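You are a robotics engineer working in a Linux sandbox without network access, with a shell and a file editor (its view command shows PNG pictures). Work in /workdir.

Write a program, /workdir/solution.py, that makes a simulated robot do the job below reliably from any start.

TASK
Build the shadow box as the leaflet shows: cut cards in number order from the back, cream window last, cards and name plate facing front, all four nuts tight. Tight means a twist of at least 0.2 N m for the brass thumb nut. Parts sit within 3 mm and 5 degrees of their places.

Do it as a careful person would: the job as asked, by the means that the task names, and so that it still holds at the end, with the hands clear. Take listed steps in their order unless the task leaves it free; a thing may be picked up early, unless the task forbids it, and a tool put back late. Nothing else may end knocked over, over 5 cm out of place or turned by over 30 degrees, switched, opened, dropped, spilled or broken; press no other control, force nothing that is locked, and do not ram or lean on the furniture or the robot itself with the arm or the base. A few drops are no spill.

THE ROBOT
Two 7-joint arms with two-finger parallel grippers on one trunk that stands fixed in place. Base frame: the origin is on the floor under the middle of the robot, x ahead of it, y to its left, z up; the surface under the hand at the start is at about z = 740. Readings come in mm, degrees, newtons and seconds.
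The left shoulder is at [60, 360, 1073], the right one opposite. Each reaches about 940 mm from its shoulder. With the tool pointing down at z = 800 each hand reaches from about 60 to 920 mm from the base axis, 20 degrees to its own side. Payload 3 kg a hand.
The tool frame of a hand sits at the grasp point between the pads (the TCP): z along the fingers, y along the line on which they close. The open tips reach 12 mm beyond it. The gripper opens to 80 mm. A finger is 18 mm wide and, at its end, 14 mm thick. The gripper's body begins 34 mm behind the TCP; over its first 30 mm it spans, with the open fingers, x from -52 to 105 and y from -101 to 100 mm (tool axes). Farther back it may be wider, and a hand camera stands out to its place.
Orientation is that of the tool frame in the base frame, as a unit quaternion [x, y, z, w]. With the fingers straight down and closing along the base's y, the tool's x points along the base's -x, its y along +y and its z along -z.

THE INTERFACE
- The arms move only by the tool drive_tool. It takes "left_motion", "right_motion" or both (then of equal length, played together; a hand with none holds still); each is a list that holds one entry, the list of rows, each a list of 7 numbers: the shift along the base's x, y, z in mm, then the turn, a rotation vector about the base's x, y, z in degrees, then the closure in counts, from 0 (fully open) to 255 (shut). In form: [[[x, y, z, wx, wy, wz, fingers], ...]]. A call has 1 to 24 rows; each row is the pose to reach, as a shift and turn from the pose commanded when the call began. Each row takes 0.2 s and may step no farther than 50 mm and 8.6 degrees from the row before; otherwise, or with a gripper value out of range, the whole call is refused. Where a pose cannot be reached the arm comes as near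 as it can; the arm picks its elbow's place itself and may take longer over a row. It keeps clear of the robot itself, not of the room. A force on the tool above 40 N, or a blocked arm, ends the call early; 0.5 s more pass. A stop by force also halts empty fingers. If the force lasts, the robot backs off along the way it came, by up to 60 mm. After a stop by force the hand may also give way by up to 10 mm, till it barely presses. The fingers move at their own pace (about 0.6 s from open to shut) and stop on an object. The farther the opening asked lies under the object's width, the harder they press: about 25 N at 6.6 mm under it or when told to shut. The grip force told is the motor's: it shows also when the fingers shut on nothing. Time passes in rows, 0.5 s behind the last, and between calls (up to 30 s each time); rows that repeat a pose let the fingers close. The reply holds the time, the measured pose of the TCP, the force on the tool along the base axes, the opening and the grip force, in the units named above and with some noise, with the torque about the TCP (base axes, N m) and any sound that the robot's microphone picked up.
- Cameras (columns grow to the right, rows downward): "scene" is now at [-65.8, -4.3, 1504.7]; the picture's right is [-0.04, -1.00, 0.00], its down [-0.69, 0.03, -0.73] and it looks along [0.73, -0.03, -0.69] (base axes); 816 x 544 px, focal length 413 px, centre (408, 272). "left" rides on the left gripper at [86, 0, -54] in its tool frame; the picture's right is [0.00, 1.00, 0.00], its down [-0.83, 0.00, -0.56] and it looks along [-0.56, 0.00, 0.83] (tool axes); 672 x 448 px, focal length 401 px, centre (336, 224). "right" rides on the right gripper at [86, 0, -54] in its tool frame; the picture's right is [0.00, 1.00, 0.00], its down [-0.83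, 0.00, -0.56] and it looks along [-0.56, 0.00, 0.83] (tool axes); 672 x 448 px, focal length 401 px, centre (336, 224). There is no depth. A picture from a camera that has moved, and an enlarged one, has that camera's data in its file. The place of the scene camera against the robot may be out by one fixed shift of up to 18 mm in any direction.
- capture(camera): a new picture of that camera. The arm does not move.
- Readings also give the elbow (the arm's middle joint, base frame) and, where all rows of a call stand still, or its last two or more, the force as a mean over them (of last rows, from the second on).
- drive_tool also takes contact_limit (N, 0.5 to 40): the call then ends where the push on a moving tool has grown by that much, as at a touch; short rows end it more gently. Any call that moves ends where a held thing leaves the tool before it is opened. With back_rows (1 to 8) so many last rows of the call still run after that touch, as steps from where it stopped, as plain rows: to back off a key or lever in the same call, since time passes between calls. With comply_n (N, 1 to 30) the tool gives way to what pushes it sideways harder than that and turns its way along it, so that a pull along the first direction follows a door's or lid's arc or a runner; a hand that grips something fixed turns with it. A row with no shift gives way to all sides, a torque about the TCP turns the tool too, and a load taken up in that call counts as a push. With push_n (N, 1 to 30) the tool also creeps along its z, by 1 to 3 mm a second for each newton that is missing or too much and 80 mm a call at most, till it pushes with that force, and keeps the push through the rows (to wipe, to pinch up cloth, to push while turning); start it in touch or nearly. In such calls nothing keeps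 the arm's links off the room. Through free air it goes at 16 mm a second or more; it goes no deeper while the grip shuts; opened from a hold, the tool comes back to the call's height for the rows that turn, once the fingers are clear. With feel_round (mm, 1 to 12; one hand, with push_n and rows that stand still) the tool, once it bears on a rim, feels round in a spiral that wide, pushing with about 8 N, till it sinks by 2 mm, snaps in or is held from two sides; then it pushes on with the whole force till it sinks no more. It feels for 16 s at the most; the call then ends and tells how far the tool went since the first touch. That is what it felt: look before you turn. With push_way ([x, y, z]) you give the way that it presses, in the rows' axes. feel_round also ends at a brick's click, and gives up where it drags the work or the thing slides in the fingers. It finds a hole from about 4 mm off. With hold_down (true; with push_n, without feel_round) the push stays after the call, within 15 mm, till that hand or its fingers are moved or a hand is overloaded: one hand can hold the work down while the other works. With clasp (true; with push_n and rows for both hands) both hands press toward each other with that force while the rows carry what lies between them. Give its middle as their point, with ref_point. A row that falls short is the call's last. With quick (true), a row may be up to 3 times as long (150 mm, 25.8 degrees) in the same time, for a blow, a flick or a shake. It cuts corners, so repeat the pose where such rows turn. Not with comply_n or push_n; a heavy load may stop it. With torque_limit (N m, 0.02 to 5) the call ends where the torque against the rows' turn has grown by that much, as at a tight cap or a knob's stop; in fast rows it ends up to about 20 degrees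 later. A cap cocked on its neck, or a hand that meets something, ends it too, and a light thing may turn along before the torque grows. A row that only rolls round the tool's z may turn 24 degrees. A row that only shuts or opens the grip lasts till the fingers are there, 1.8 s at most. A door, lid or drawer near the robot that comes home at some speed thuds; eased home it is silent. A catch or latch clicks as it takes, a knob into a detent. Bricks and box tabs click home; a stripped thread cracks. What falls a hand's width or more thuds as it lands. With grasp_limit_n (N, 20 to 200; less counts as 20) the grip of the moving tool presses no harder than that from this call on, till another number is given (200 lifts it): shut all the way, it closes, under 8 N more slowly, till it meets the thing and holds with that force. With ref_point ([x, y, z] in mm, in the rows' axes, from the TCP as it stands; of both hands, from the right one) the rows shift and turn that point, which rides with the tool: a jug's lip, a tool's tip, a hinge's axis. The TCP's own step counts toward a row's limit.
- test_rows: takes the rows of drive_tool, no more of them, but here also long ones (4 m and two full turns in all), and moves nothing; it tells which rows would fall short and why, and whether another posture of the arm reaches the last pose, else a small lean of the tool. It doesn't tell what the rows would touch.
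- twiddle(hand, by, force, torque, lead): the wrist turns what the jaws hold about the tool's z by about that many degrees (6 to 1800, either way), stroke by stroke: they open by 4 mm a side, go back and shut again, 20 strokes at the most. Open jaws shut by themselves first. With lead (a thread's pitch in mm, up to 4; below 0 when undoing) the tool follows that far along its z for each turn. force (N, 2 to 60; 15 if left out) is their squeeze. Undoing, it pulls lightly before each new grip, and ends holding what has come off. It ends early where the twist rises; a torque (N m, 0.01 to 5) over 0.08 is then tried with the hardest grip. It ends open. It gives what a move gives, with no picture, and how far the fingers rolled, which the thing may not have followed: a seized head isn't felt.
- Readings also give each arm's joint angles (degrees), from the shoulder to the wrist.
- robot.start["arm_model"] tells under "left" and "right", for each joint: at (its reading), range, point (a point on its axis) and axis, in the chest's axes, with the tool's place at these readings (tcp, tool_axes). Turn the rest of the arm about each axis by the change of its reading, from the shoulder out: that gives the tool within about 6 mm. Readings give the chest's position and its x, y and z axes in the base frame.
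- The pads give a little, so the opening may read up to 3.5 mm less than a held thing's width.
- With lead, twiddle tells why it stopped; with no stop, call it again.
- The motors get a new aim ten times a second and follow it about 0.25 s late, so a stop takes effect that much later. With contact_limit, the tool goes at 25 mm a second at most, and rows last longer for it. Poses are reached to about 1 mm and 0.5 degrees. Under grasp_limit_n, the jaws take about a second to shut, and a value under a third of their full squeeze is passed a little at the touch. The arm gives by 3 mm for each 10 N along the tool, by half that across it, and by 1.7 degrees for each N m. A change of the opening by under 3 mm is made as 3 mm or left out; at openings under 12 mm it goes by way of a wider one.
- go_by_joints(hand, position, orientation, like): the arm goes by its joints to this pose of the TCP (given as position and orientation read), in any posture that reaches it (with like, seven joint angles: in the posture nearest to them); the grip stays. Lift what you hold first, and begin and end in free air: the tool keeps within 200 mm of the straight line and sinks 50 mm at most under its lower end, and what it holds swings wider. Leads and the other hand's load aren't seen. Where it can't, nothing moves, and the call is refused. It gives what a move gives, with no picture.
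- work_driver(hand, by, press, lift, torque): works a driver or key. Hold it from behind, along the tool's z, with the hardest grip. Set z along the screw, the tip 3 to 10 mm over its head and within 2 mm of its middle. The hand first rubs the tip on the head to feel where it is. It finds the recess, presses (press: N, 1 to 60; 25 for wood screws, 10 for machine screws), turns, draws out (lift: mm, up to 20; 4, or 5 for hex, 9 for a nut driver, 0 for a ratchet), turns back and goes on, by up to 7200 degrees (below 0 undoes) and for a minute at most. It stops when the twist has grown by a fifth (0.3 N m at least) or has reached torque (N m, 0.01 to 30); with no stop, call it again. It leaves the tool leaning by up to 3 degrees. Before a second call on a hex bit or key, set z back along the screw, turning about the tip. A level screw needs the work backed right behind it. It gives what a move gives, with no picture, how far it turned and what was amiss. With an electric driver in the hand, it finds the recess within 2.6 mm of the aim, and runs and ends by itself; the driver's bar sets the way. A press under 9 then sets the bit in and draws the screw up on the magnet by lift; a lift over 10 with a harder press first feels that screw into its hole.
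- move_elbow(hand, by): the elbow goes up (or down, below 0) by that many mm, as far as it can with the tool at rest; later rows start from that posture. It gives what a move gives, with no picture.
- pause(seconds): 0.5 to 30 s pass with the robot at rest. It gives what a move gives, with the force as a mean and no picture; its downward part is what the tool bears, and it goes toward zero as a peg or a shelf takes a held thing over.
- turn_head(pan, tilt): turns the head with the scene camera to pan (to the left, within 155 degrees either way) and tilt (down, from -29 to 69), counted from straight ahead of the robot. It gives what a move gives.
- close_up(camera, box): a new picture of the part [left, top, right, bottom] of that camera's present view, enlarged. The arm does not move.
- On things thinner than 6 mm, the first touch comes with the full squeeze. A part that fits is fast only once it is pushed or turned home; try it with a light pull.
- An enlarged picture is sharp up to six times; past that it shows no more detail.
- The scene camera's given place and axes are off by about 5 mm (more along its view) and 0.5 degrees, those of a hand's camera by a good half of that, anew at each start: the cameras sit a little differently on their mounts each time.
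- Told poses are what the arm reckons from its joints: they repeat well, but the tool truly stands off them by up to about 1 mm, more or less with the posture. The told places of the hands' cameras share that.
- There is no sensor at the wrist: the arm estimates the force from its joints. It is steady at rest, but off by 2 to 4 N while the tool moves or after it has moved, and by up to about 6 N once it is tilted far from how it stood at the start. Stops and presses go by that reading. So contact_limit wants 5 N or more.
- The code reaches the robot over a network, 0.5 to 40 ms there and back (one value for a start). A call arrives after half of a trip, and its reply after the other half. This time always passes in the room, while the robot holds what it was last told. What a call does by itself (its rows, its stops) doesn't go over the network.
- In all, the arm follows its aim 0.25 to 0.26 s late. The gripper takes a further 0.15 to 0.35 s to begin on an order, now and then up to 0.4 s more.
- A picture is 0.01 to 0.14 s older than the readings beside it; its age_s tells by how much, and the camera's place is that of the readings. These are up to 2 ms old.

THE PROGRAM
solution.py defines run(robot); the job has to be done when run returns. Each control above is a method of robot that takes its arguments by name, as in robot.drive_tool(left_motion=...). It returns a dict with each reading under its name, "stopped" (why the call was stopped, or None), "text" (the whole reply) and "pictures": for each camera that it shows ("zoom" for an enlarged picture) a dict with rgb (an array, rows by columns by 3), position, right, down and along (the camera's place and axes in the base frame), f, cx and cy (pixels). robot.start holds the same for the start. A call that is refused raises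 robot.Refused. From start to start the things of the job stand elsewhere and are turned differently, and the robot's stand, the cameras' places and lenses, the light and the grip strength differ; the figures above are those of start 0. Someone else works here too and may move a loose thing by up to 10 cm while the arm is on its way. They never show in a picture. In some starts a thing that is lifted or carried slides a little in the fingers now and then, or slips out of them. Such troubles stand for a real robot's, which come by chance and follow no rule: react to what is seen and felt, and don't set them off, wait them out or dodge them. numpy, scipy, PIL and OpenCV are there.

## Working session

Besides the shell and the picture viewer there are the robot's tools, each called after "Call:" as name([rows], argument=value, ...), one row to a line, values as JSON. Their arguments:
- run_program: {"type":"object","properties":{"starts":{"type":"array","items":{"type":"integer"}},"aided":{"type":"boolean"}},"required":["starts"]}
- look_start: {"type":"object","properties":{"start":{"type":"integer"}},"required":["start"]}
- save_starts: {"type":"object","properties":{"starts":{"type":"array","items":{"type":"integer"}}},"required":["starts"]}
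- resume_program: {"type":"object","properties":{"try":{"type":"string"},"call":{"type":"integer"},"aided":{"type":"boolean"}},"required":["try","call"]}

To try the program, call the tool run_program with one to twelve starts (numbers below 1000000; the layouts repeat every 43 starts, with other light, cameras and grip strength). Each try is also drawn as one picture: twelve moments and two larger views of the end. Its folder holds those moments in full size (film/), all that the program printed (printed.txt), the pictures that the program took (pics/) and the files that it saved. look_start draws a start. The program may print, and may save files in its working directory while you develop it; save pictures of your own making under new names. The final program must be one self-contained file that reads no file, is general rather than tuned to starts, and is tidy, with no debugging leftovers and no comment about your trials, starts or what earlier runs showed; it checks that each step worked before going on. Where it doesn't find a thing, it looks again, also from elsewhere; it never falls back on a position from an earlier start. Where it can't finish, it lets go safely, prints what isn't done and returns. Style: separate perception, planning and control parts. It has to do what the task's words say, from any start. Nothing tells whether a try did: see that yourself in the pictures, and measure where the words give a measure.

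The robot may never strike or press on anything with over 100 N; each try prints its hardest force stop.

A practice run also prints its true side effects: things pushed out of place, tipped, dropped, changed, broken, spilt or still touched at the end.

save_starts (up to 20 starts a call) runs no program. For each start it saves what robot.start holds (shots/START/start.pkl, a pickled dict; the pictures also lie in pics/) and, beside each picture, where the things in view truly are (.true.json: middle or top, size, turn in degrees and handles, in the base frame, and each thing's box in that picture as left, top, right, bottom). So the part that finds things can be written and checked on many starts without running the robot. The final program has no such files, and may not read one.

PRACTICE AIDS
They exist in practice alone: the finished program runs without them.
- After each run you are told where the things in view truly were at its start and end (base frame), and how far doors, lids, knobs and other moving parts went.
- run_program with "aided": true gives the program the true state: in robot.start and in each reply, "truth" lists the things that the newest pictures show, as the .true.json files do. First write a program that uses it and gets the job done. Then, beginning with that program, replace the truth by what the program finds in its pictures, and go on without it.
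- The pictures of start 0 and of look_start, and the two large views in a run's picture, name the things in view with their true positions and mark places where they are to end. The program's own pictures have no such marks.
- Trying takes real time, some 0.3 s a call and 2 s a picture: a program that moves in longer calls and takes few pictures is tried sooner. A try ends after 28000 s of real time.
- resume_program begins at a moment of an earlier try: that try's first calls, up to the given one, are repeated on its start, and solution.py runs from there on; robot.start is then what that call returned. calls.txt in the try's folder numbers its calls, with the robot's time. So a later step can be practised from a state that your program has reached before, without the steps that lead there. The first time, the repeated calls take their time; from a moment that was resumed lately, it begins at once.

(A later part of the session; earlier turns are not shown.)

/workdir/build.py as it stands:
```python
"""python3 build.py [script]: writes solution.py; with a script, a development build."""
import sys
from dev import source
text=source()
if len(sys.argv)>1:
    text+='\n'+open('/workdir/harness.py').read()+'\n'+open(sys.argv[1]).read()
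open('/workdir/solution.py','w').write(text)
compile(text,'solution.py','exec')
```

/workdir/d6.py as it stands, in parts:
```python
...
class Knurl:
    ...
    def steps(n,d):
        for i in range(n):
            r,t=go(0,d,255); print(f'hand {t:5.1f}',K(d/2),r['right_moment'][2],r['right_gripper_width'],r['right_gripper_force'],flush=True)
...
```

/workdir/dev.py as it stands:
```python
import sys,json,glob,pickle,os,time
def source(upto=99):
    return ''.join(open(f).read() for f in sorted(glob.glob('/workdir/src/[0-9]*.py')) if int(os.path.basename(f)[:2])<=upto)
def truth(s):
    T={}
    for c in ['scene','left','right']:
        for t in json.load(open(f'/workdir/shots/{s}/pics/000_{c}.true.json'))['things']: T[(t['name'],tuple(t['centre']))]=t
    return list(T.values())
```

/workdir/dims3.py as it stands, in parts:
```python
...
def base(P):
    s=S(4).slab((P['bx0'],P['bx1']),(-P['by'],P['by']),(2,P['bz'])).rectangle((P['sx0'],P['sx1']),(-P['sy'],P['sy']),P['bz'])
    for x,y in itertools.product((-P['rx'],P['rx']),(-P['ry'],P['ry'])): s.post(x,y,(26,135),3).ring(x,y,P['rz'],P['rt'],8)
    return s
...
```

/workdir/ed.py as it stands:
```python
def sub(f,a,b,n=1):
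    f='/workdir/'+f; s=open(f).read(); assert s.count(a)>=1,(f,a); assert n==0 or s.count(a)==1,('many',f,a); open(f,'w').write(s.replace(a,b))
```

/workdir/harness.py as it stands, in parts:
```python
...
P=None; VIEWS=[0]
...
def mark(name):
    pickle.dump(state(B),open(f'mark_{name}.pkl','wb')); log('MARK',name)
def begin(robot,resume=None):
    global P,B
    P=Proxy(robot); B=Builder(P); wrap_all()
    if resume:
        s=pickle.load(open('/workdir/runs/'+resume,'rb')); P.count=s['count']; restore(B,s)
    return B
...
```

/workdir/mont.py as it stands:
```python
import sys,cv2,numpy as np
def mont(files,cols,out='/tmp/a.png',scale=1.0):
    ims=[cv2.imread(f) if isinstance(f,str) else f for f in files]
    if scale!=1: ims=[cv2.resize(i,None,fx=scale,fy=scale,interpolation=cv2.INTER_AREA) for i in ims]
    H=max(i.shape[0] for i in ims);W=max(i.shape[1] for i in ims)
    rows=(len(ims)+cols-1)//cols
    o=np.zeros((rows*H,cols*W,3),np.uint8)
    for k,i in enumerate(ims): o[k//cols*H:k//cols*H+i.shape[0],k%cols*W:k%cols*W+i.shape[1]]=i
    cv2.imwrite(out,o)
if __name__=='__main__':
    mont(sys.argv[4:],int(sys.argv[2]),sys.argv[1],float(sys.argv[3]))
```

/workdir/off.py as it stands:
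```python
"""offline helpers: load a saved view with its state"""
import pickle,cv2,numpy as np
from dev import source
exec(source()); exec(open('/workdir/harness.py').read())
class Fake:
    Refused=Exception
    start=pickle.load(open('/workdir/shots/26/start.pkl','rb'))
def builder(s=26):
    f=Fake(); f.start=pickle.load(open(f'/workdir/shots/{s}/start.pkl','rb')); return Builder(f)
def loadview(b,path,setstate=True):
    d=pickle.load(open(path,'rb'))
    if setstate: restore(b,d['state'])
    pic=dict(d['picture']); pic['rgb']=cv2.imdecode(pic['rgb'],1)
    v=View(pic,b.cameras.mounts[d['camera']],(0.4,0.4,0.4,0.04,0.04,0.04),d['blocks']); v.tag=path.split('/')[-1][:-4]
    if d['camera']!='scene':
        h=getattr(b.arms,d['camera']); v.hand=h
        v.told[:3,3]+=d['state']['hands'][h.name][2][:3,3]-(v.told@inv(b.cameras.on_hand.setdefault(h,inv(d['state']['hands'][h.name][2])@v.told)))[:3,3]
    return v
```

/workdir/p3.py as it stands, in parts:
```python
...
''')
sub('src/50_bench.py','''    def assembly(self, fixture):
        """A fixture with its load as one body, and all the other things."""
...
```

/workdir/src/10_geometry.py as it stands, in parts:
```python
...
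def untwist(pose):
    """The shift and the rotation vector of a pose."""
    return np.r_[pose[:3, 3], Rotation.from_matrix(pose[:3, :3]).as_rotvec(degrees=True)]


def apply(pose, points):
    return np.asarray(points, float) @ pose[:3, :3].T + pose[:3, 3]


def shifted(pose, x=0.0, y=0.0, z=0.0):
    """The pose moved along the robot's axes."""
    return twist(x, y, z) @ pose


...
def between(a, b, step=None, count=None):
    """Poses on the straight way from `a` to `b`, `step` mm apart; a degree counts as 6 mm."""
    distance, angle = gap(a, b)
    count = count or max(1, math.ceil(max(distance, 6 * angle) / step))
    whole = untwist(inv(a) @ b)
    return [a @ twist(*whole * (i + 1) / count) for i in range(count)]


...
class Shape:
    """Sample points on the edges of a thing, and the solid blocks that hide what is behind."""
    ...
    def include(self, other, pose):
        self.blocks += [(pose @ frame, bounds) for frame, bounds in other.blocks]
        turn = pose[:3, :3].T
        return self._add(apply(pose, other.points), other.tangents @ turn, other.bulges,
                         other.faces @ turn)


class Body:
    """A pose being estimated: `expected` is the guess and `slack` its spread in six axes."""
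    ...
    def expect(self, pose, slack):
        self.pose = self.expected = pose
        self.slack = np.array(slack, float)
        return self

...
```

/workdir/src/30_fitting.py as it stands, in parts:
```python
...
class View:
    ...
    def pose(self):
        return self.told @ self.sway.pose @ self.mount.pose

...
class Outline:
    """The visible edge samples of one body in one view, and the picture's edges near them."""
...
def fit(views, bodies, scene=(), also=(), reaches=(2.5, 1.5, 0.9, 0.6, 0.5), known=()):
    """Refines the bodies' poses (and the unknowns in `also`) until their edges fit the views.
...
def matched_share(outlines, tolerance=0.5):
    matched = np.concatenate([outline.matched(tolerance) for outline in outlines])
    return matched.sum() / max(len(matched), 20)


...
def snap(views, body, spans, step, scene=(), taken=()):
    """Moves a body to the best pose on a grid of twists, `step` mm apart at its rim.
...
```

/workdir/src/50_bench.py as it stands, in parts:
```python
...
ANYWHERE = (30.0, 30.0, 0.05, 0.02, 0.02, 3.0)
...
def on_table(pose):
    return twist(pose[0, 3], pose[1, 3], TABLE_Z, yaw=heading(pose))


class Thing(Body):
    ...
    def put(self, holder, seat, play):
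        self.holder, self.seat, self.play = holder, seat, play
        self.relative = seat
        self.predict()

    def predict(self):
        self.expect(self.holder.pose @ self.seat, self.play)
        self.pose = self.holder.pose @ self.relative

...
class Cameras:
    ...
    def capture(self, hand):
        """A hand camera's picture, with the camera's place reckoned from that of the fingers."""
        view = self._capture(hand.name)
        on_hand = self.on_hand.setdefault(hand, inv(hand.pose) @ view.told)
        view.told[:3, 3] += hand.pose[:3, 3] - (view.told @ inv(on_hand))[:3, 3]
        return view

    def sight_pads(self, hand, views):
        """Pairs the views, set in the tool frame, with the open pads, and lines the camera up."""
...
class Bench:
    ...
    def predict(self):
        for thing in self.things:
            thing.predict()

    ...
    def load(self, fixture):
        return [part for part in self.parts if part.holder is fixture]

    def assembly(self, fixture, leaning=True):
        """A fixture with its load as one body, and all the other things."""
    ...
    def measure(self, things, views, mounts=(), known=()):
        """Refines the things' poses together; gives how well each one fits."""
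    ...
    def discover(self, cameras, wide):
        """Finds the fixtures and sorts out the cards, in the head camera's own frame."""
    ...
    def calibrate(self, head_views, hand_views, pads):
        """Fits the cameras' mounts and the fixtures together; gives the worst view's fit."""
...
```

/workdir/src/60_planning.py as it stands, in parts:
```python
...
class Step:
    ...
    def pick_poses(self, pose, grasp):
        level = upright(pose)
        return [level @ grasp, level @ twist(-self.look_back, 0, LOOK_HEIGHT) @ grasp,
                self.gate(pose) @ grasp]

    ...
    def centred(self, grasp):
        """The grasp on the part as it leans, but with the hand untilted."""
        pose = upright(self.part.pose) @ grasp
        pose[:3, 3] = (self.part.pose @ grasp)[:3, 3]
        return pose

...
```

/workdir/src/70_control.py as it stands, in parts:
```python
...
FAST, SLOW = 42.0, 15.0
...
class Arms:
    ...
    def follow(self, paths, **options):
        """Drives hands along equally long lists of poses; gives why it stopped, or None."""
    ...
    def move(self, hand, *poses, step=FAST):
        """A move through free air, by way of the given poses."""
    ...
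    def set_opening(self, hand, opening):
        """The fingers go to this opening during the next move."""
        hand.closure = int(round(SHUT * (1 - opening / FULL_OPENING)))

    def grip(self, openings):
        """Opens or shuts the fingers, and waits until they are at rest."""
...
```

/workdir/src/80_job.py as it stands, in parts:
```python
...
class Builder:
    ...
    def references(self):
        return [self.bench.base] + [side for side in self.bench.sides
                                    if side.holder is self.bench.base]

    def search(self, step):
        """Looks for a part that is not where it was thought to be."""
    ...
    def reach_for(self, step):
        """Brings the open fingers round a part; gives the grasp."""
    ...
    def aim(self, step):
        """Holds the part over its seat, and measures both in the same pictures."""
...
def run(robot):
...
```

View /tmp/a.png

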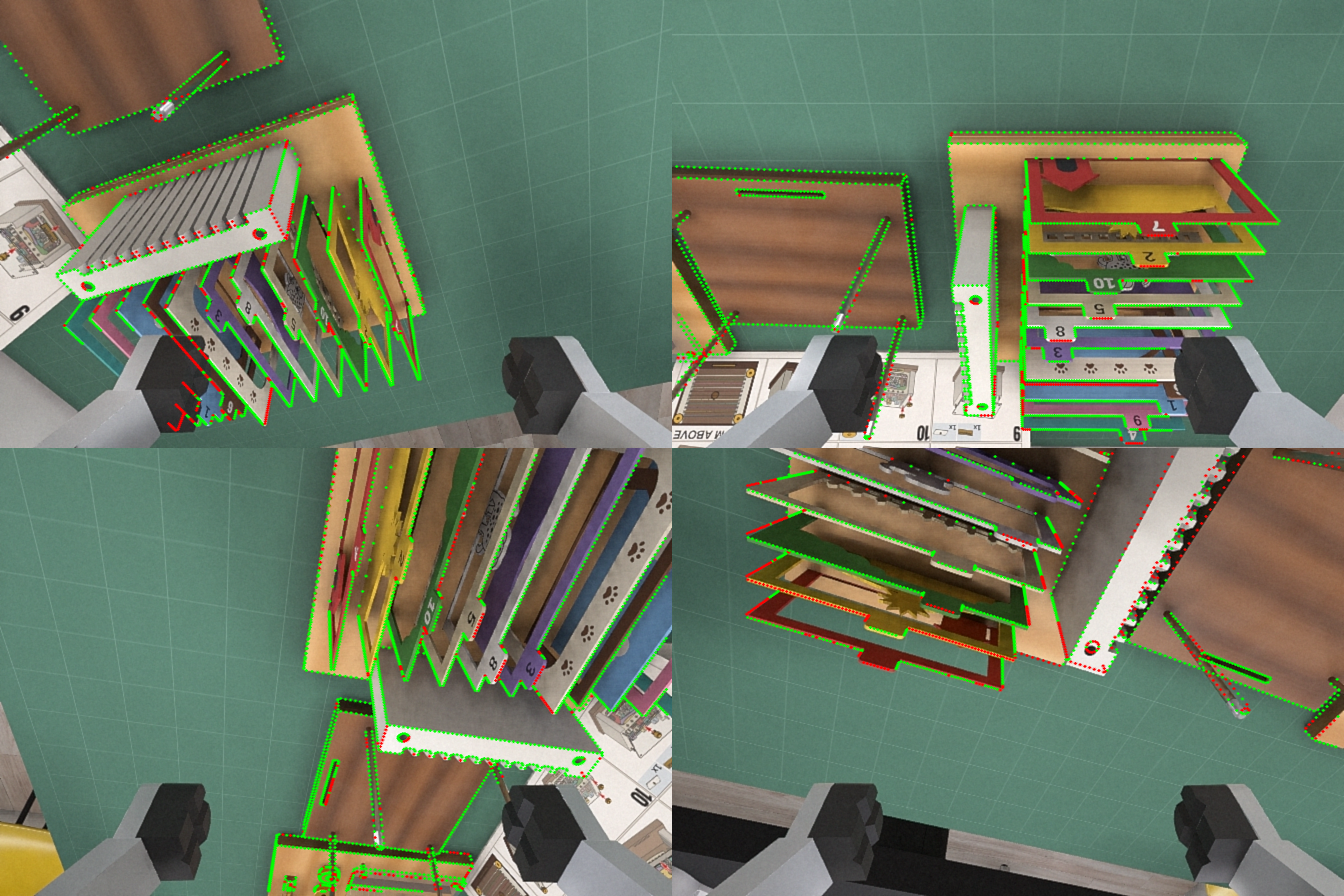

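```bash
cd /workdir; ls runs/037_start31/v | head -14; ls runs | tr '\n' ' '; cat > t_sv.py <<'E'
"""offline replay of a survey"""
from off import *
import glob,sys,json,time
def truthpose(s):
    T=json.load(open(f'shots/{s%43}/pics/000_scene.true.json')); T=T if isinstance(T,list) else T['things']
    return {t['name']:t for t in T}
def survey(run,attempt=0,verbose=False):
    s=int(run.split('start')[1]); b=builder(s%43 if s%43<40 else 0); B=b.bench
    files=sorted(glob.glob(f'runs/{run}/v/*.pkl'))
    firsts=[i for i in range(len(files)-11) if [f.split('_')[-1][:-4] for f in files[i:i+12]]==['scene']*4+['left']*4+['right']*4]
    if attempt>=len(firsts): return None
    files=files[firsts[attempt]:][:12]
    vs=[loadview(b,f,False) for f in files]
    z=iter(vs[1:4]); b.cameras.zoom=lambda *a:next(z)
    head=B.discover(b.cameras,vs[0]); hand=vs[4:]
    pads=b.cameras.sight_pads(b.arms.left,hand[:4])+b.cameras.sight_pads(b.arms.right,hand[4:])
    return b,head,hand,pads
if __name__=='__main__':
    b,head,hand,pads=survey('037_start31'); self=b.bench
    for f in self.fixtures: print(f.name,untwist(f.pose))
    bodies = [self.assembly(fixture)[0] for fixture in self.fixtures]
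    for body in bodies:
        body.expected, body.slack = on_table(body.pose), np.array(ANYWHERE)
    print(fit(head, bodies, (), [head[0].mount]))
    for f in bodies: print(untwist(f.pose))
    print(untwist(head[0].mount.pose))
    layout = Shape()
    for body in bodies:
        layout.include(body.shape, inv(bodies[0].pose) @ body.pose)
    for view in hand:
        seen = Body(layout, bodies[0].pose)
        snap([view], seen, (39, 39, 6, 0, 0, 0), 3.0); a=untwist(inv(bodies[0].pose)@seen.pose)
        r=fit([view], [seen.expect(seen.pose, (3, 3, 3, 0.6, 0.6, 0.6))], reaches=(3, 2, 1.2, 0.8))
        print(view.tag,a,r,untwist(inv(bodies[0].pose)@seen.pose))
E
python3 t_sv.py
```

```text
0007_scene.pkl
0008_scene.pkl
0009_scene.pkl
0010_scene.pkl
0012_left.pkl
0014_left.pkl
0016_left.pkl
0018_left.pkl
0021_right.pkl
0023_right.pkl
0025_right.pkl
0027_right.pkl
0029_scene.pkl
0036_scene.pkl
002_start1 004_start0 005_start6 006_start0 007_start0 008_start18 009_start18 009_start6 010_start26 011_start26 012_start26 013_start26 014_start26 015_start26 016_start26 017_start26 018_start26 019_start26 020_start26 021_start26 022_start26 023_start26 024_start26 025_start26 026_start0 026_start1 026_start10 026_start11 026_start2 026_start3 026_start4 026_start5 026_start6 026_start7 026_start8 026_start9 027_start26 028_start26 029_start26 030_start18 030_start4 031_start4 032_start4 033_start4 034_start18 034_start24 035_start18 036_start24 037_start1 037_start21 037_start31 037_start33 base [ 768.86 -193.33  741.88    0.51    0.2    -2.21]
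rack [771.84  93.48 744.23   0.46   0.32  -0.2 ]
tray [ 817.03 -431.46  739.15    0.49    0.23   -0.17]
[np.float64(0.859251968503937), np.float64(0.8900612661674608), np.float64(0.942713567839196)]
[ 770.79 -196.58  740.03   -0.     -0.02   -2.16]
[773.48  90.36 740.02  -0.02   0.03  -0.13]
[ 818.92 -434.59  739.95   -0.02   -0.01   -0.1 ]
[-2.64  6.32  3.19  0.31  0.29 -0.39]
0012_left [-6. -3.  0.  0. -0. -0.] [np.float64(0.8773072747014115)] [-5.91 -1.4  -1.12  0.35  0.24  0.12]
0014_left [-6. -3.  0.  0. -0. -0.] [np.float64(0.8530629139072847)] [-4.94 -2.06  0.14  0.05  0.13  0.15]
0016_left [-6. -3.  0.  0. -0. -0.] [np.float64(0.8729508196721312)] [-4.48 -3.57  1.4  -0.21 -0.16  0.11]
0018_left [-6. -3.  0.  0. -0. -0.] [np.float64(0.9262745098039216)] [-5.64 -3.68  1.61 -0.36 -0.09  0.13]
0021_right [-6. -3.  0.  0. -0. -0.] [np.float64(0.8554455445544554)] [-6.2  -3.26 -0.99 -0.14  0.05  0.1 ]
0023_right [-6. -3.  0.  0. -0. -0.] [np.float64(0.8947667804323094)] [-6.02 -3.39  0.13 -0.05 -0.11  0.1 ]
0025_right [-6. -3.  0.  0. -0. -0.] [np.float64(0.8642297650130548)] [-5.31 -3.05  0.68  0.18 -0.05  0.1 ]
0027_right [-6. -3.  0.  0. -0. -0.] [np.float64(0.8983050847457628)] [-6.12 -2.55 -0.17  0.18  0.14  0.12]
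```

```bash
cd /workdir; cat > t_c31.py <<'E'
from t_sv import *
b,head,hand,pads=survey('037_start31'); self=b.bench
bodies = [self.assembly(fixture)[0] for fixture in self.fixtures]
for body in bodies:
    body.expected, body.slack = on_table(body.pose), np.array(ANYWHERE)
fit(head, bodies, (), [head[0].mount])
layout = Shape()
for body in bodies:
    layout.include(body.shape, inv(bodies[0].pose) @ body.pose)
for view in hand:
    seen = Body(layout, bodies[0].pose)
    snap([view], seen, (39, 39, 6, 0, 0, 0), 3.0)
    r=fit([view], [seen.expect(seen.pose, (3, 3, 3, 0.6, 0.6, 0.6))], reaches=(3, 2, 1.2, 0.8))
    view.sway.pose = inv(view.told) @ bodies[0].pose @ inv(seen.pose) @ view.pose
    print(view.tag,untwist(view.sway.pose),untwist(view.mount.pose))
views=head+hand
mounts = list({id(view.mount): view.mount for view in views}.values())
def show():
    print([round(float(matched_share([Outline(v,x,bodies).search(1.0) for x in bodies])),2) for v in views], untwist(bodies[1].pose),untwist(mounts[1].pose))
show()
for r in (2, 1.5, 1, 0.7, 0.5):
    fit(views, bodies, (), mounts + [view.sway for view in hand],(r,), pads); show()
E
python3 t_c31.py
```

```text
0012_left [-9.76  3.75 -2.46  0.25 -0.35 -0.09] [-6.41 -0.39 -5.09 -0.   -0.   -0.  ]
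0014_left [-3.55  3.06 -1.63 -0.13 -0.13  0.09] [-6.41 -0.39 -5.09 -0.   -0.   -0.  ]
0016_left [ 0.05 -1.38 -6.1   0.24 -0.16  0.03] [-6.41 -0.39 -5.09 -0.   -0.   -0.  ]
0018_left [-5.44 -6.07 -8.94  0.05 -0.38 -0.1 ] [-6.41 -0.39 -5.09 -0.   -0.   -0.  ]
0021_right [4.06 0.53 4.27 0.11 0.03 0.14] [-2.39  0.4   5.11  0.   -0.    0.  ]
0023_right [ 0.94  5.82  8.61  0.11 -0.01  0.11] [-2.39  0.4   5.11  0.   -0.    0.  ]
0025_right [-6.78  4.68  7.5   0.18 -0.04  0.1 ] [-2.39  0.4   5.11  0.   -0.    0.  ]
0027_right [-7.19 -2.03  2.3   0.19  0.04  0.17] [-2.39  0.4   5.11  0.   -0.    0.  ]
[0.89, 0.89, 0.94, 0.34, 0.31, 0.29, 0.29, 0.29, 0.32, 0.35, 0.46] [773.48  90.36 740.02  -0.02   0.03  -0.13] [-6.41 -0.39 -5.09 -0.   -0.   -0.  ]
[0.88, 0.89, 0.94, 0.38, 0.42, 0.32, 0.36, 0.31, 0.61, 0.53, 0.56] [769.13  87.46 739.83  -0.07   0.04  -0.43] [-4.86 -0.1  -6.15  0.17 -0.67  0.05]
[0.88, 0.89, 0.94, 0.39, 0.47, 0.33, 0.38, 0.4, 0.84, 0.7, 0.59] [768.74  87.56 739.82  -0.06   0.03  -0.36] [-4.64 -0.   -6.05  0.18 -0.77 -0.03]
[0.88, 0.89, 0.94, 0.39, 0.49, 0.37, 0.41, 0.48, 0.89, 0.84, 0.63] [768.57  87.66 739.83  -0.05   0.04  -0.32] [-4.59  0.08 -5.98  0.2  -0.8  -0.08]
[0.88, 0.89, 0.93, 0.4, 0.5, 0.41, 0.4, 0.48, 0.89, 0.85, 0.73] [768.56  87.73 739.82  -0.04   0.06  -0.32] [-4.47  0.16 -5.97  0.23 -0.84 -0.07]
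[0.88, 0.89, 0.94, 0.41, 0.51, 0.4, 0.39, 0.47, 0.89, 0.86, 0.89] [768.54  87.71 739.84  -0.04   0.07  -0.32] [-4.39  0.23 -5.98  0.27 -0.87 -0.05]
```

```bash
cd /workdir; python3 - <<'E'
from ed import sub
sub('src/50_bench.py',"view.sway.pose = inv(view.told) @ bodies[0].pose @ inv(seen.pose) @ view.pose","view.sway.pose = inv(view.told) @ bodies[0].pose @ inv(seen.pose) @ view.told")
E
cat > t_sv2.py <<'E'
from t_sv import *
for run in sys.argv[1:]:
  for att in range(3):
    r=survey(run,att)
    if not r: break
    b,head,hand,pads=r; B=b.bench
    x=B.calibrate(head,hand,pads)
    sh=B.measure(B.parts,head+hand)
    T=truthpose(int(run.split('start')[1]))
    print(run,att,round(x,2),'minpart',round(min(sh),2),B.parts[int(np.argmin(sh))].name,'maxsway',round(max(norm(v.sway.pose[:3,3]) for v in hand),2),'base err',apply(B.base.pose,(-8,0,0))[:2]-T['shadow box base']['centre'][:2],'L',untwist(b.cameras.mounts['left'].pose),'R',untwist(b.cameras.mounts['right'].pose),flush=True)
E
export OMP_NUM_THREADS=1; (python3 t_sv2.py 037_start31 037_start1 037_start21 037_start33 034_start18 034_start24 > /tmp/s1.txt 2>&1 &) ; python3 t_sv2.py 026_start{0,2,3,4,5,6,7,8} > /tmp/s2.txt 2>&1; sleep 20; cat /tmp/s1.txt /tmp/s2.txt
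```

```text
(no output)
```

```bash
cd /workdir; for s in 1 21 33; do echo "######## $s"; awk '/===== install13/,/===== install14/' runs/037_start$s/printed.txt | grep -v POSTURE | cut -c1-220; done
```

```text
######## 1
[320 t=497] ===== install13 name plate
[324 t=505] track tray () ['0323_scene', '0324_right'] 0.74 [ 713.81 -387.99    0.12] moved [0.43 0.05 0.04] 0.5s
[324 t=505] measure ['0323_scene', '0324_right'] sway [ 0.04  0.16 -0.4 ] [0.07 0.38 0.04]
       name plate 0.72 [ 0.51 -0.07  0.05 -0.01 -3.74 -0.03]
       tray 0.82 [ 0.02 -0.2   0.    0.    0.    0.02]
[326 t=509] feel limit 8 left 0.0 force [ 0.9 -0.4  0.8] at [ 553.3 -388.7  783.2]
[329 t=512] grip [(69.0, 33.3)]
[337 t=523] track base () ['0336_scene', '0337_right'] 0.89 [ 488.69 -140.93   -0.34] moved [ 0.2  -0.4  -0.01] 0.5s
[337 t=523] measure ['0336_scene', '0337_right'] sway [0.09 0.17 0.06] [ 0.02 -0.08  0.14]
       name plate 0.97 [-1.8  -0.01  0.   -0.15  8.57 -0.7 ]
       base 0.8 [-0.17  0.09  0.    0.    0.   -0.02]
       left side 1.0 [ 0.26  0.12  0.04 -0.09 -0.09  0.11]
       right side 0.96 [ 0.91 -0.48  0.15 -0.06 -0.19  0.02]
[339 t=527] STOPPED drive_tool stopped in row 3 (right hand): the force on the tool changed by as much as was asked; the commanded pose now l [380.1, 500.0, 999.9] [395.3, -140.4, 785.2]
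[340 t=528] STOPPED drive_tool stopped in row 1 (right hand): the force on the tool changed by as much as was asked; the commanded pose now l [380.0, 500.0, 999.9] [394.7, -140.5, 784.3]
[340 t=528] feel limit 7 left 3.4 force [ 0.6  0.3 -0.9] at [ 394.7 -140.5  784.3]
Trying again: the name plate does not go in.
[340 t=528] SETBACK the name plate does not go in
[349 t=536] track base () ['0348_scene', '0349_right'] 0.9 [ 488.42 -140.97   -0.36] moved [-0.09 -0.14  0.01] 0.6s
[349 t=536] measure ['0348_scene', '0349_right'] sway [0.14 0.25 0.07] [ 0.13 -0.21  0.18]
       name plate 0.92 [-0.53 -0.04  0.    0.06  0.21  0.39]
       base 0.84 [-0.38 -0.1   0.    0.    0.   -0.05]
       left side 0.95 [-0.06 -0.12 -0.03  0.03 -0.01 -0.06]
       right side 0.93 [ 0.12 -0.21 -0.11  0.02  0.05  0.  ]
[351 t=540] STOPPED drive_tool stopped in row 3 (right hand): the force on the tool changed by as much as was asked; the commanded pose now l [380.0, 500.0, 999.9] [394.3, -139.2, 783.9]
[352 t=541] STOPPED drive_tool stopped in row 1 (right hand): the force on the tool changed by as much as was asked; the commanded pose now l [380.0, 500.0, 999.9] [394.7, -139.3, 783.6]
[352 t=541] feel limit 7 left 2.8 force [-4.9 -0.5  4.3] at [ 394.7 -139.3  783.6]
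Trying again: the name plate does not go in.
[352 t=541] SETBACK the name plate does not go in
[361 t=549] track base () ['0360_scene', '0361_right'] 0.92 [ 487.96 -140.93   -0.36] moved [-0.08  0.14  0.04] 0.6s
[361 t=549] measure ['0360_scene', '0361_right'] sway [0.14 0.26 0.06] [ 0.09 -0.28  0.05]
       name plate 0.96 [-0.56  0.01  0.1  -0.07 -0.01 -0.19]
       base 0.85 [ 0.13 -0.1   0.    0.    0.   -0.03]
       left side 0.98 [-0.09 -0.1  -0.08  0.    0.06 -0.05]
       right side 0.96 [ 0.29  0.03  0.03 -0.02 -0.02 -0.03]
[363 t=553] STOPPED drive_tool stopped in row 3 (right hand): the force on the tool changed by as much as was asked; the commanded pose now l [380.1, 499.9, 1000.0] [396.5, -139.2, 785.4]
[364 t=554] STOPPED drive_tool stopped in row 2 (right hand): the force on the tool changed by as much as was asked; the commanded pose now l [380.1, 500.0, 999.9] [396.8, -141.0, 785.4]
[364 t=554] feel limit 7 left 4.7 force [-1.  -0.7  0.6] at [ 396.8 -141.   785.4]
Trying again: the name plate does not go in.
[364 t=554] SETBACK the name plate does not go in
[373 t=562] track base () ['0372_scene', '0373_right'] 0.91 [ 488.17 -140.95   -0.36] moved [0.07 0.09 0.03] 0.7s
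[373 t=562] measure ['0372_scene', '0373_right'] sway [0.13 0.28 0.04] [-0.   -0.13  0.03]
       name plate 0.94 [ 2.89  0.22 -0.35  0.    0.43  0.53]
       base 0.85 [-0.12 -0.1   0.    0.    0.   -0.01]
       left side 0.95 [-0.01 -0.14  0.08  0.   -0.04 -0.04]
       right side 0.96 [ 0.01  0.18 -0.01 -0.01  0.   -0.02]
[375 t=566] feel limit 7 left 0.7 force [ 0.5 -2.9  3.4] at [ 393.3 -139.4  781.7]
[376 t=566] feel limit 10.0 left 1.7 force [ 2.9 -1.7  6.7] at [ 393.3 -139.8  780.4]
[381 t=570] track base () ['0380_scene', '0381_right'] 0.89 [ 488.03 -140.93   -0.37] moved [-0.01  0.12 -0.  ] 0.6s
[381 t=570] measure ['0380_scene', '0381_right'] sway [0.13 0.22 0.06] [-0.01 -0.19 -0.04]
       name plate 0.99 [ 0.19  0.32  0.25 -0.    0.25  0.03]
       base 0.78 [ 0.17 -0.1   0.    0.    0.   -0.02]
       left side 0.99 [-0.21 -0.07  0.01 -0.02  0.14  0.03]
       right side 1.0 [ 0.14  0.2   0.18 -0.04 -0.05 -0.06]
[383 t=576] MARK install13
[383 t=576] ===== install14 top plate
######## 21
[344 t=523] ===== install13 name plate
[348 t=532] track tray () ['0347_scene', '0348_right'] 0.87 [ 713.57 -237.56    0.15] moved [0.72 0.2  0.03] 0.4s
[348 t=532] measure ['0347_scene', '0348_right'] sway [-0.06  0.01 -0.52] [-0.08  0.56  0.24]
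       name plate 0.97 [ 0.52  0.1  -0.01 -0.   -1.99 -0.05]
       tray 0.91 [ 0.18 -0.18  0.    0.    0.    0.01]
[350 t=535] feel limit 8 left 0.3 force [-1.3 -0.9  1.7] at [ 552.6 -238.3  783.6]
[353 t=538] grip [(68.8, 41.9)]
[357 t=547] move_elbow ['right hand out of reach, approached as far as the arm can: row 1']
[361 t=550] track base () ['0360_scene', '0361_right'] 0.88 [488.67  10.96   0.16] moved [-0.81 -0.32  0.06] 0.5s
[361 t=550] measure ['0360_scene', '0361_right'] sway [0. 0. 0.] [ 0.19 -0.02  0.3 ]
       name plate 0.99 [-1.96  0.08 -0.65 -0.17  9.52  0.28]
       base 0.97 [0.19 0.28 0.   0.   0.   0.06]
       left side 0.93 [-0.   -0.06  0.05 -0.04 -0.02 -0.06]
       right side 0.93 [ 0.4  -0.62  0.2   0.   -0.07  0.  ]
[363 t=554] STOPPED drive_tool stopped in row 3 (right hand): the force on the tool changed by as much as was asked; the commanded pose now l [379.8, 500.1, 999.9] [394.5, 10.8, 783.9]
[364 t=554] feel limit 7 left 0.8 force [-5.1  0.   3.1] at [394.2  11.  782.2]
[365 t=555] feel limit 10.0 left 3.0 force [-7.6 -1.1  7.4] at [394.2  10.9 782.1]
Trying again: the name plate does not go in.
[365 t=555] SETBACK the name plate does not go in
[370 t=560] move_elbow ['right hand out of reach, approached as far as the arm can: row 1']
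[374 t=564] track base () ['0373_scene', '0374_right'] 0.94 [488.57  10.97   0.2 ] moved [-0.29 -0.27 -0.02] 0.2s
[374 t=564] measure ['0373_scene', '0374_right'] sway [-0.14  0.17  0.04] [ 0.13 -0.25  0.33]
       name plate 1.0 [-0.16 -0.03 -0.17  0.01 -0.08 -0.51]
       base 1.0 [-0.26  0.23  0.    0.    0.    0.  ]
       left side 1.0 [ 0.32  0.37 -0.28 -0.04 -0.05  0.07]
       right side 0.97 [-0.3  -0.05 -0.13 -0.12  0.   -0.06]
[376 t=566] feel limit 7 left 0.0 force [-0.7 -0.9  2.2] at [394.6  10.1 781.6]
[377 t=567] feel limit 10.0 left 1.1 force [-0.6 -1.1  4.2] at [394.8  10.2 780.4]
[382 t=570] track base () ['0381_scene', '0382_right'] 0.88 [488.24  11.04   0.33] moved [-0.08 -0.16  0.13] 0.4s
[382 t=570] measure ['0381_scene', '0382_right'] sway [0. 0. 0.] [ 0.27 -0.18 -0.02]
       name plate 0.98 [0.34 0.01 0.27 0.02 0.19 0.01]
       base 0.94 [ 0.28  0.24  0.    0.    0.   -0.09]
       left side 1.0 [-0.17  0.06  0.17  0.06  0.07 -0.2 ]
       right side 1.0 [ 0.36 -0.48  0.19  0.11 -0.01 -0.03]
[384 t=576] MARK install13
[384 t=576] ===== install14 top plate
######## 33
[363 t=570] ===== install13 name plate
[367 t=579] track tray () ['0366_scene', '0367_right'] 0.85 [ 813.6  -387.29    0.05] moved [ 0.36  0.18 -0.02] 0.5s
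[367 t=579] measure ['0366_scene', '0367_right'] sway [-0.02  0.21 -0.63] [-0.14  0.24  0.31]
       name plate 0.97 [ 0.27 -0.13  0.01 -0.01 -1.11 -0.03]
       tray 0.85 [ 0.08  0.06  0.    0.    0.   -0.02]
[369 t=582] feel limit 8 left 0.4 force [-1.6  0.8  3.8] at [ 653.  -387.5  783.6]
[372 t=586] grip [(69.2, 25.6)]
[376 t=593] move_elbow ['right hand out of reach, approached as far as the arm can: row 1']
[380 t=597] track base () ['0379_scene', '0380_right'] 0.93 [ 487.72 -137.98   -0.1 ] moved [-0.67  0.21  0.  ] 0.7s
[380 t=597] measure ['0379_scene', '0380_right'] sway [-0.1   0.12 -0.21] [-0.08 -0.21  0.53]
       name plate 0.97 [-1.91 -0.   -0.58  0.27  9.34 -0.28]
       base 0.91 [ 0.05  0.1   0.    0.    0.   -0.  ]
       left side 0.98 [ 0.34  0.02 -0.01 -0.07 -0.06  0.07]
       right side 0.93 [ 0.12 -0.18  0.07 -0.09  0.01  0.  ]
[382 t=600] feel limit 7 left 0.2 force [-4.3  1.   2.7] at [ 393.3 -138.3  781.5]
[383 t=601] feel limit 10.0 left 1.4 force [-6.4  1.4  6.6] at [ 393.5 -138.1  780.4]
[388 t=604] track base () ['0387_scene', '0388_right'] 0.95 [ 487.51 -137.95   -0.07] moved [-0.25 -0.06  0.04] 0.8s
[388 t=604] measure ['0387_scene', '0388_right'] sway [-0.02  0.13 -0.16] [ 0.15 -0.32  0.26]
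       name plate 0.99 [ 0.26 -0.15  0.35  0.06  0.26 -0.02]
       base 0.98 [ 0.29 -0.06  0.    0.    0.   -0.05]
       left side 0.98 [ 0.07 -0.    0.14  0.02  0.05 -0.05]
       right side 1.0 [-0.04 -0.03  0.15 -0.06 -0.03 -0.05]
[389 t=608] drive_tool ["right hand out of reach, approached as far as the arm can: row 5 (row 5: the arm would meet the robot's body; short by 5.0 mm and 0.0 degrees)"]
Trying again: the right hand fell short.
[389 t=608] SETBACK the right hand fell short
[392 t=610] MARK install13
[392 t=610] ===== install14 top plate
```

```bash
cd /workdir; cat /tmp/s1.txt /tmp/s2.txt; ls runs/026_start0/ runs/026_start0/v | head -30; python3 - <<'E'
from mont import mont
r='runs/037_start1/o/'
mont([r+t+'_m.jpg' for t in ('0336_scene','0337_right','0372_scene','0373_right')],2)
E
```

```text
037_start31 0 0.86 minpart 0.8 top plate maxsway 1.54 base err [-0.08  1.06] L [-5.76  0.2  -5.78  0.23 -0.24 -0.17] R [-2.52  0.98  5.1   0.18  0.07  0.03]
runs/026_start0/:
calls.txt
film
film.png
pics
printed.txt
solution.pyls: cannot access 'runs/026_start0/v': No such file or directory
```

View /tmp/a.png

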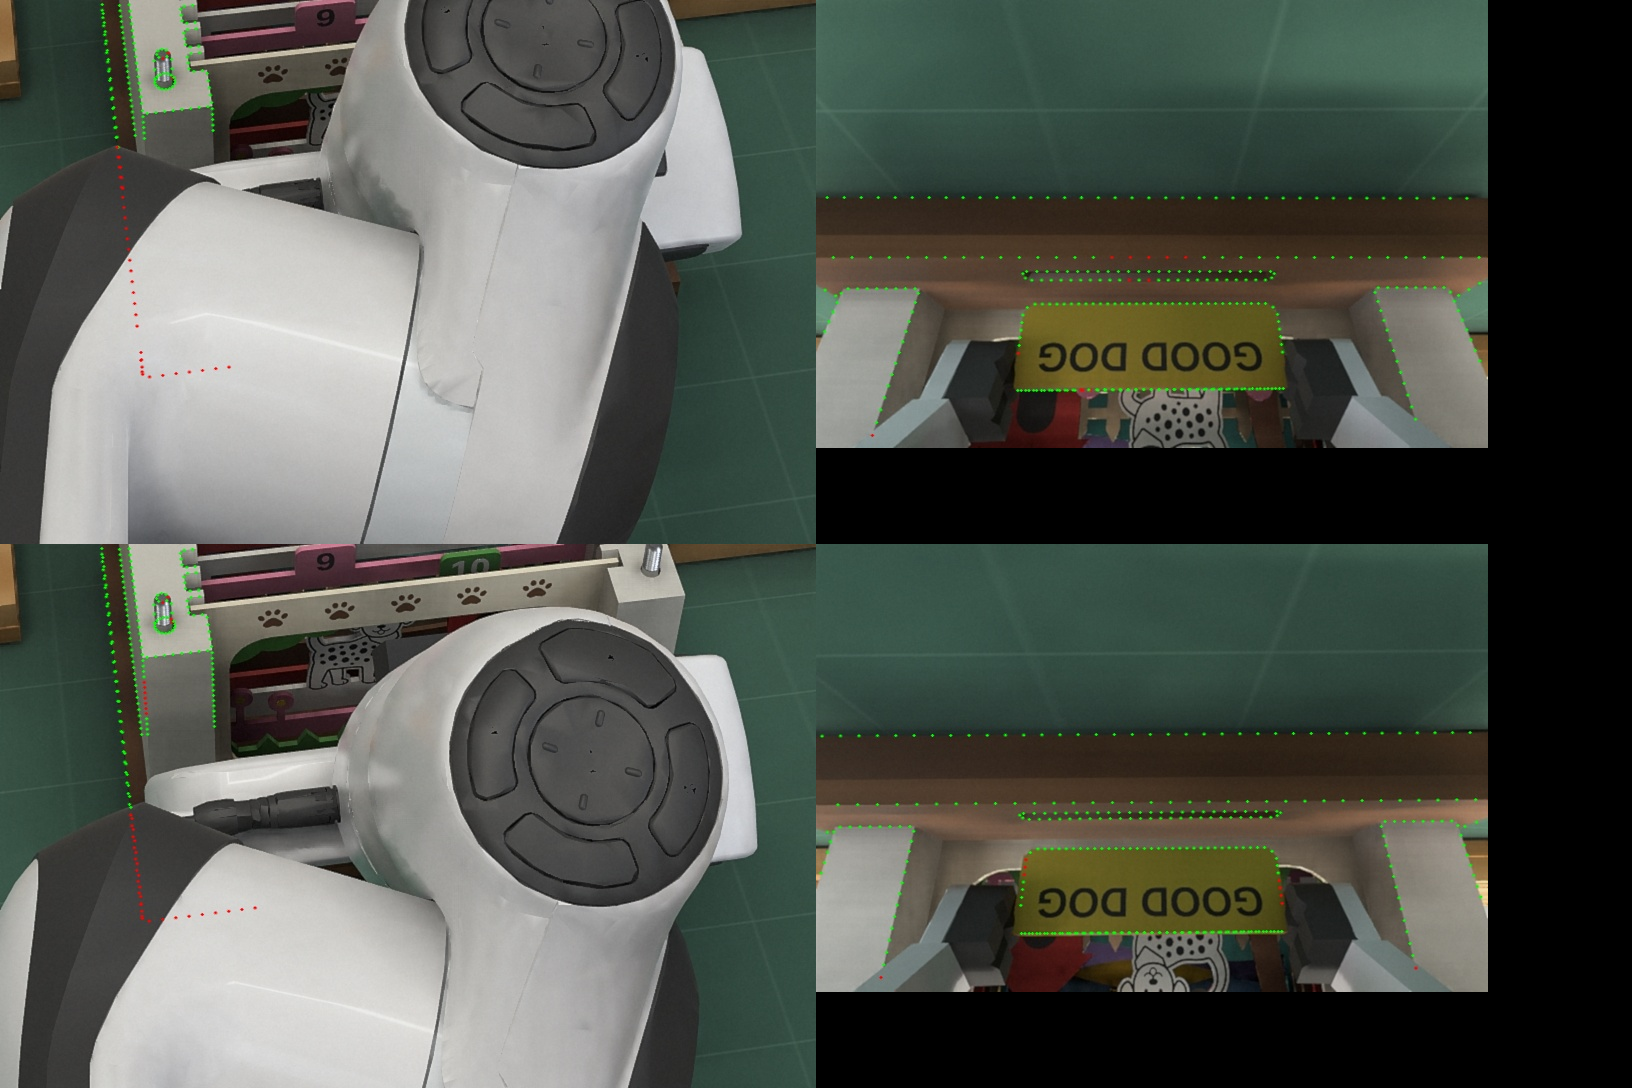

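```bash
cd /workdir; cat /tmp/s1.txt; grep MARK runs/037_start1/printed.txt | head -5; cat > e3.py <<'E'
def tr(b,tag):
    r=P.capture(camera='right')
    for t in r.get('truth',[]):
        if 'name' in t['name']: print('   truth',tag,{k:v for k,v in t.items() if k not in('box','name')},'hand',untwist(b.arms.right.pose),b.arms.right.force)
def run(robot):
    b=begin(robot,'037_start1/mark_install1.pkl'); arms=b.arms; step=b.steps[13]; part=step.part
    try:
        grasp=b.reach_for(step); hand=step.hand; tr(b,'round')
        level, _, gate = step.pick_poses(part.pose, grasp)
        arms.set_opening(hand, 0)
        arms.move(hand, step.centred(grasp)); arms.grip({hand: 0}); tr(b,'gripped')
        part.put(hand, inv(grasp), step.play)
        arms.move(hand, level, shifted(level, z=3), step=8); tr(b,'z3')
        arms.move(hand, shifted(level, z=24), step=8); tr(b,'z24')
        arms.move(hand, gate); tr(b,'gate'); mark('gate')
        b.aim(step); tr(b,'aim'); print('est',untwist(part.pose),untwist(b.bench.base.pose)); mark('aim')
        target=step.target(b.bench)
        for dx in (0,-1,1,-2,2,-3,3,-4):
            up=shifted(target,x=dx,z=step.entry+4)@inv(part.relative)
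            arms.move(hand,up,step=SLOW); part.predict(); print('dx',dx,'plate - target',part.pose[:3,3]-target[:3,3],'force',hand.force)
            arms.follow({hand:between(hand.aim,shifted(target,x=dx)@inv(part.relative),3.0)},contact_limit=10)
            part.predict(); print('    end plate - target',part.pose[:3,3]-target[:3,3],'force',hand.force); tr(b,'down')
            arms.move(hand,shifted(hand.aim,z=14),step=SLOW)
            v=[b.cameras.capture(hand)]; b.bench.measure([part]+b.references(),v); print('rel',untwist(inv(part.seat)@part.relative))
    except Exception: traceback.print_exc(file=sys.stdout)
E
python3 build.py e3.py
```

```text
037_start31 0 0.86 minpart 0.8 top plate maxsway 1.54 base err [-0.08  1.06] L [-5.76  0.2  -5.78  0.23 -0.24 -0.17] R [-2.52  0.98  5.1   0.18  0.07  0.03]
037_start31 1 0.82 minpart 0.79 blue card 1 maxsway 1.57 base err [0.01 1.34] L [-5.81 -0.09 -5.47  0.16 -0.23 -0.13] R [-2.49  0.9   4.97  0.2   0.05  0.02]
037_start31 2 0.82 minpart 0.71 brown card 6 maxsway 1.22 base err [-0.04  1.34] L [-5.63  0.21 -5.63  0.24 -0.27 -0.11] R [-2.91  1.    5.07  0.2   0.06 -0.02]
037_start1 0 0.84 minpart 0.3 nut 1 maxsway 2.33 base err [ 0.94 -0.14] L [-0.84  0.76 -0.76  0.01  0.13 -0.13] R [-0.74 -0.85 -1.1   0.1   0.49  0.04]
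[28 t=51] MARK survey
[40 t=96] MARK bring_base
[63 t=127] MARK install0
[88 t=170] MARK install1
[110 t=202] MARK install2
```

Call:
resume_program(try="037_start1", call=88, aided=true)

```text
start 1: the program ran to its end; ended at 223 s after 63 calls; force stops 0; side effects: shadow plate is still touched; picture: runs/038_start1/film.png
truly, at the start (base frame, mm): shadow box base middle [654.0, -135.0, 814.0], turned -98.0 degrees; grooved side middle [665.0, 22.0, 808.0], turned 90.0 degrees; grooved side middle [665.0, -519.0, 814.0], turned -90.0 degrees; blue cut card middle [737.0, 137.0, 807.0], turned -90.0 degrees; yellow cut card middle [572.0, 137.0, 807.0], turned -90.0 degrees; purple cut card middle [667.0, 137.0, 807.0], turned -90.0 degrees; teal cut card middle [785.0, 137.0, 807.0], turned -90.0 degrees; beige cut card middle [620.0, 137.0, 807.0], turned -90.0 degrees; brown cut card middle [714.0, 137.0, 807.0], turned -90.0 degrees; red cut card middle [549.0, 137.0, 807.0], turned -90.0 degrees; white cut card middle [643.0, 137.0, 807.0], turned -90.0 degrees; pink cut card middle [761.0, 137.0, 807.0], turned -90.0 degrees; green cut card middle [596.0, 137.0, 808.0], turned -90.0 degrees; cream window card middle [690.0, 137.0, 808.0], turned -90.0 degrees; clear top plate middle [713.0, -388.0, 784.0], turned -90.0 degrees; brass name plate middle [560.0, -388.0, 769.0], turned -90.0 degrees
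truly, at the end (base frame, mm): shadow box base middle [481.0, -141.0, 814.0], turned -90.0 degrees; grooved side middle [490.0, -57.0, 818.0], turned 90.0 degrees; grooved side middle [487.0, -225.0, 818.0], turned -90.0 degrees; blue cut card middle [737.0, 137.0, 807.0], turned -90.0 degrees; yellow cut card middle [572.0, 137.0, 807.0], turned -90.0 degrees; purple cut card middle [667.0, 137.0, 807.0], turned -90.0 degrees; teal cut card middle [785.0, 137.0, 807.0], turned -90.0 degrees; beige cut card middle [620.0, 137.0, 807.0], turned -90.0 degrees; brown cut card middle [714.0, 137.0, 807.0], turned -90.0 degrees; red cut card middle [549.0, 137.0, 807.0], turned -90.0 degrees; white cut card middle [643.0, 137.0, 807.0], turned -90.0 degrees; pink cut card middle [761.0, 137.0, 807.0], turned -90.0 degrees; green cut card middle [596.0, 137.0, 808.0], turned -90.0 degrees; cream window card middle [690.0, 137.0, 808.0], turned -90.0 degrees; clear top plate middle [713.0, -388.0, 784.0], turned -90.0 degrees; brass name plate middle [398.0, -140.0, 787.0], turned -90.0 degrees
OPPED drive_tool stopped in row 4 (right hand): the force on the tool changed by as much as was asked; the commanded pose now l [380.1, 499.7, 999.9] [395.0, -140.8, 786.7]
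    end plate - target [-2.85 -0.59  6.98] force [ 0.7 -1.2  1.3]
   truth down {'centre': [402.0, -140.0, 773.0], 'size': [70.0, 3.0, 22.0], 'yaw': -91.0, 'tilt': 1, 'foot_top_z': [762.0, 784.0]} hand [ 395.   -140.8   786.7     0.8   157.04   -0.64] [ 0.7 -1.2  1.3]
[141 t=214] measure ['0141_right'] sway [ 0.13 -0.39  0.16]
       name plate 0.98 [-0.15  0.15  0.03  0.08  0.23 -0.4 ]
       base 1.0 [ 0.21 -0.01  0.    0.    0.    0.08]
       left side 0.95 [ 0.1  -0.04  0.    0.01  0.02 -0.02]
       right side 0.98 [ 0.03 -0.1   0.13 -0.06 -0.05 -0.03]
rel [-0.43  0.15  0.13  0.1  -0.89 -0.15]
dx 3 plate - target [ 2.55  0.54 11.22] force [-0.5 -0.3  0.2]
[143 t=218] STOPPED drive_tool stopped in row 4 (right hand): the force on the tool changed by as much as was asked; the commanded pose now l [380.1, 499.6, 999.9] [400.8, -139.8, 786.7]
    end plate - target [2.85 0.84 7.02] force [-1.2 -1.3  0.7]
   truth down {'centre': [408.0, -140.0, 773.0], 'size': [70.0, 3.0, 22.0], 'yaw': -90.0, 'tilt': 1, 'foot_top_z': [762.0, 784.0]} hand [ 400.8  -139.8   786.7     0.16  156.93    0.16] [-1.2 -1.3  0.7]
[146 t=218] measure ['0146_right'] sway [ 0.37  0.   -0.02]
       name plate 0.91 [ 1.46 -0.61 -0.34 -0.22  9.85 -0.09]
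       base 0.98 [ 0.13  0.09  0.    0.    0.   -0.07]
       left side 0.93 [-0.03  0.21  0.02  0.04 -0.    0.01]
       right side 0.97 [-0.2  -0.1  -0.1   0.06  0.02  0.05]
rel [ 1.04 -0.47 -0.18 -0.11  8.97 -0.23]
dx -4 plate - target [-3.6  -0.35 11.34] force [ 0.8 -0.3  0.7]
[148 t=222] STOPPED drive_tool stopped in row 4 (right hand): the force on the tool changed by as much as was asked; the commanded pose now l [380.1, 499.6, 1000.0] [388.6, -141.0, 785.3]
    end plate - target [-3.7  -1.1   7.04] force [-0.1 -1.2  0.9]
   truth down {'centre': [398.0, -141.0, 773.0], 'size': [70.0, 3.0, 22.0], 'yaw': -90.0, 'tilt': 10, 'foot_top_z': [762.0, 784.0]} hand [ 388.6  -141.    785.3     0.31  147.12   -0.15] [-0.1 -1.2  0.9]
[151 t=223] measure ['0151_right'] sway [ 0.2  -0.14  0.29]
       name plate 0.88 [ -1.22   0.64   0.52  -0.04 -10.31  -0.08]
       base 1.0 [-0.33 -0.21  0.    0.    0.    0.04]
       left side 1.0 [ 0.07 -0.17 -0.08  0.02 -0.04  0.01]
       right side 0.98 [ 0.21  0.18  0.02 -0.01  0.02 -0.03]
rel [-0.08  0.18  0.52 -0.18 -1.35 -0.3 ]
```

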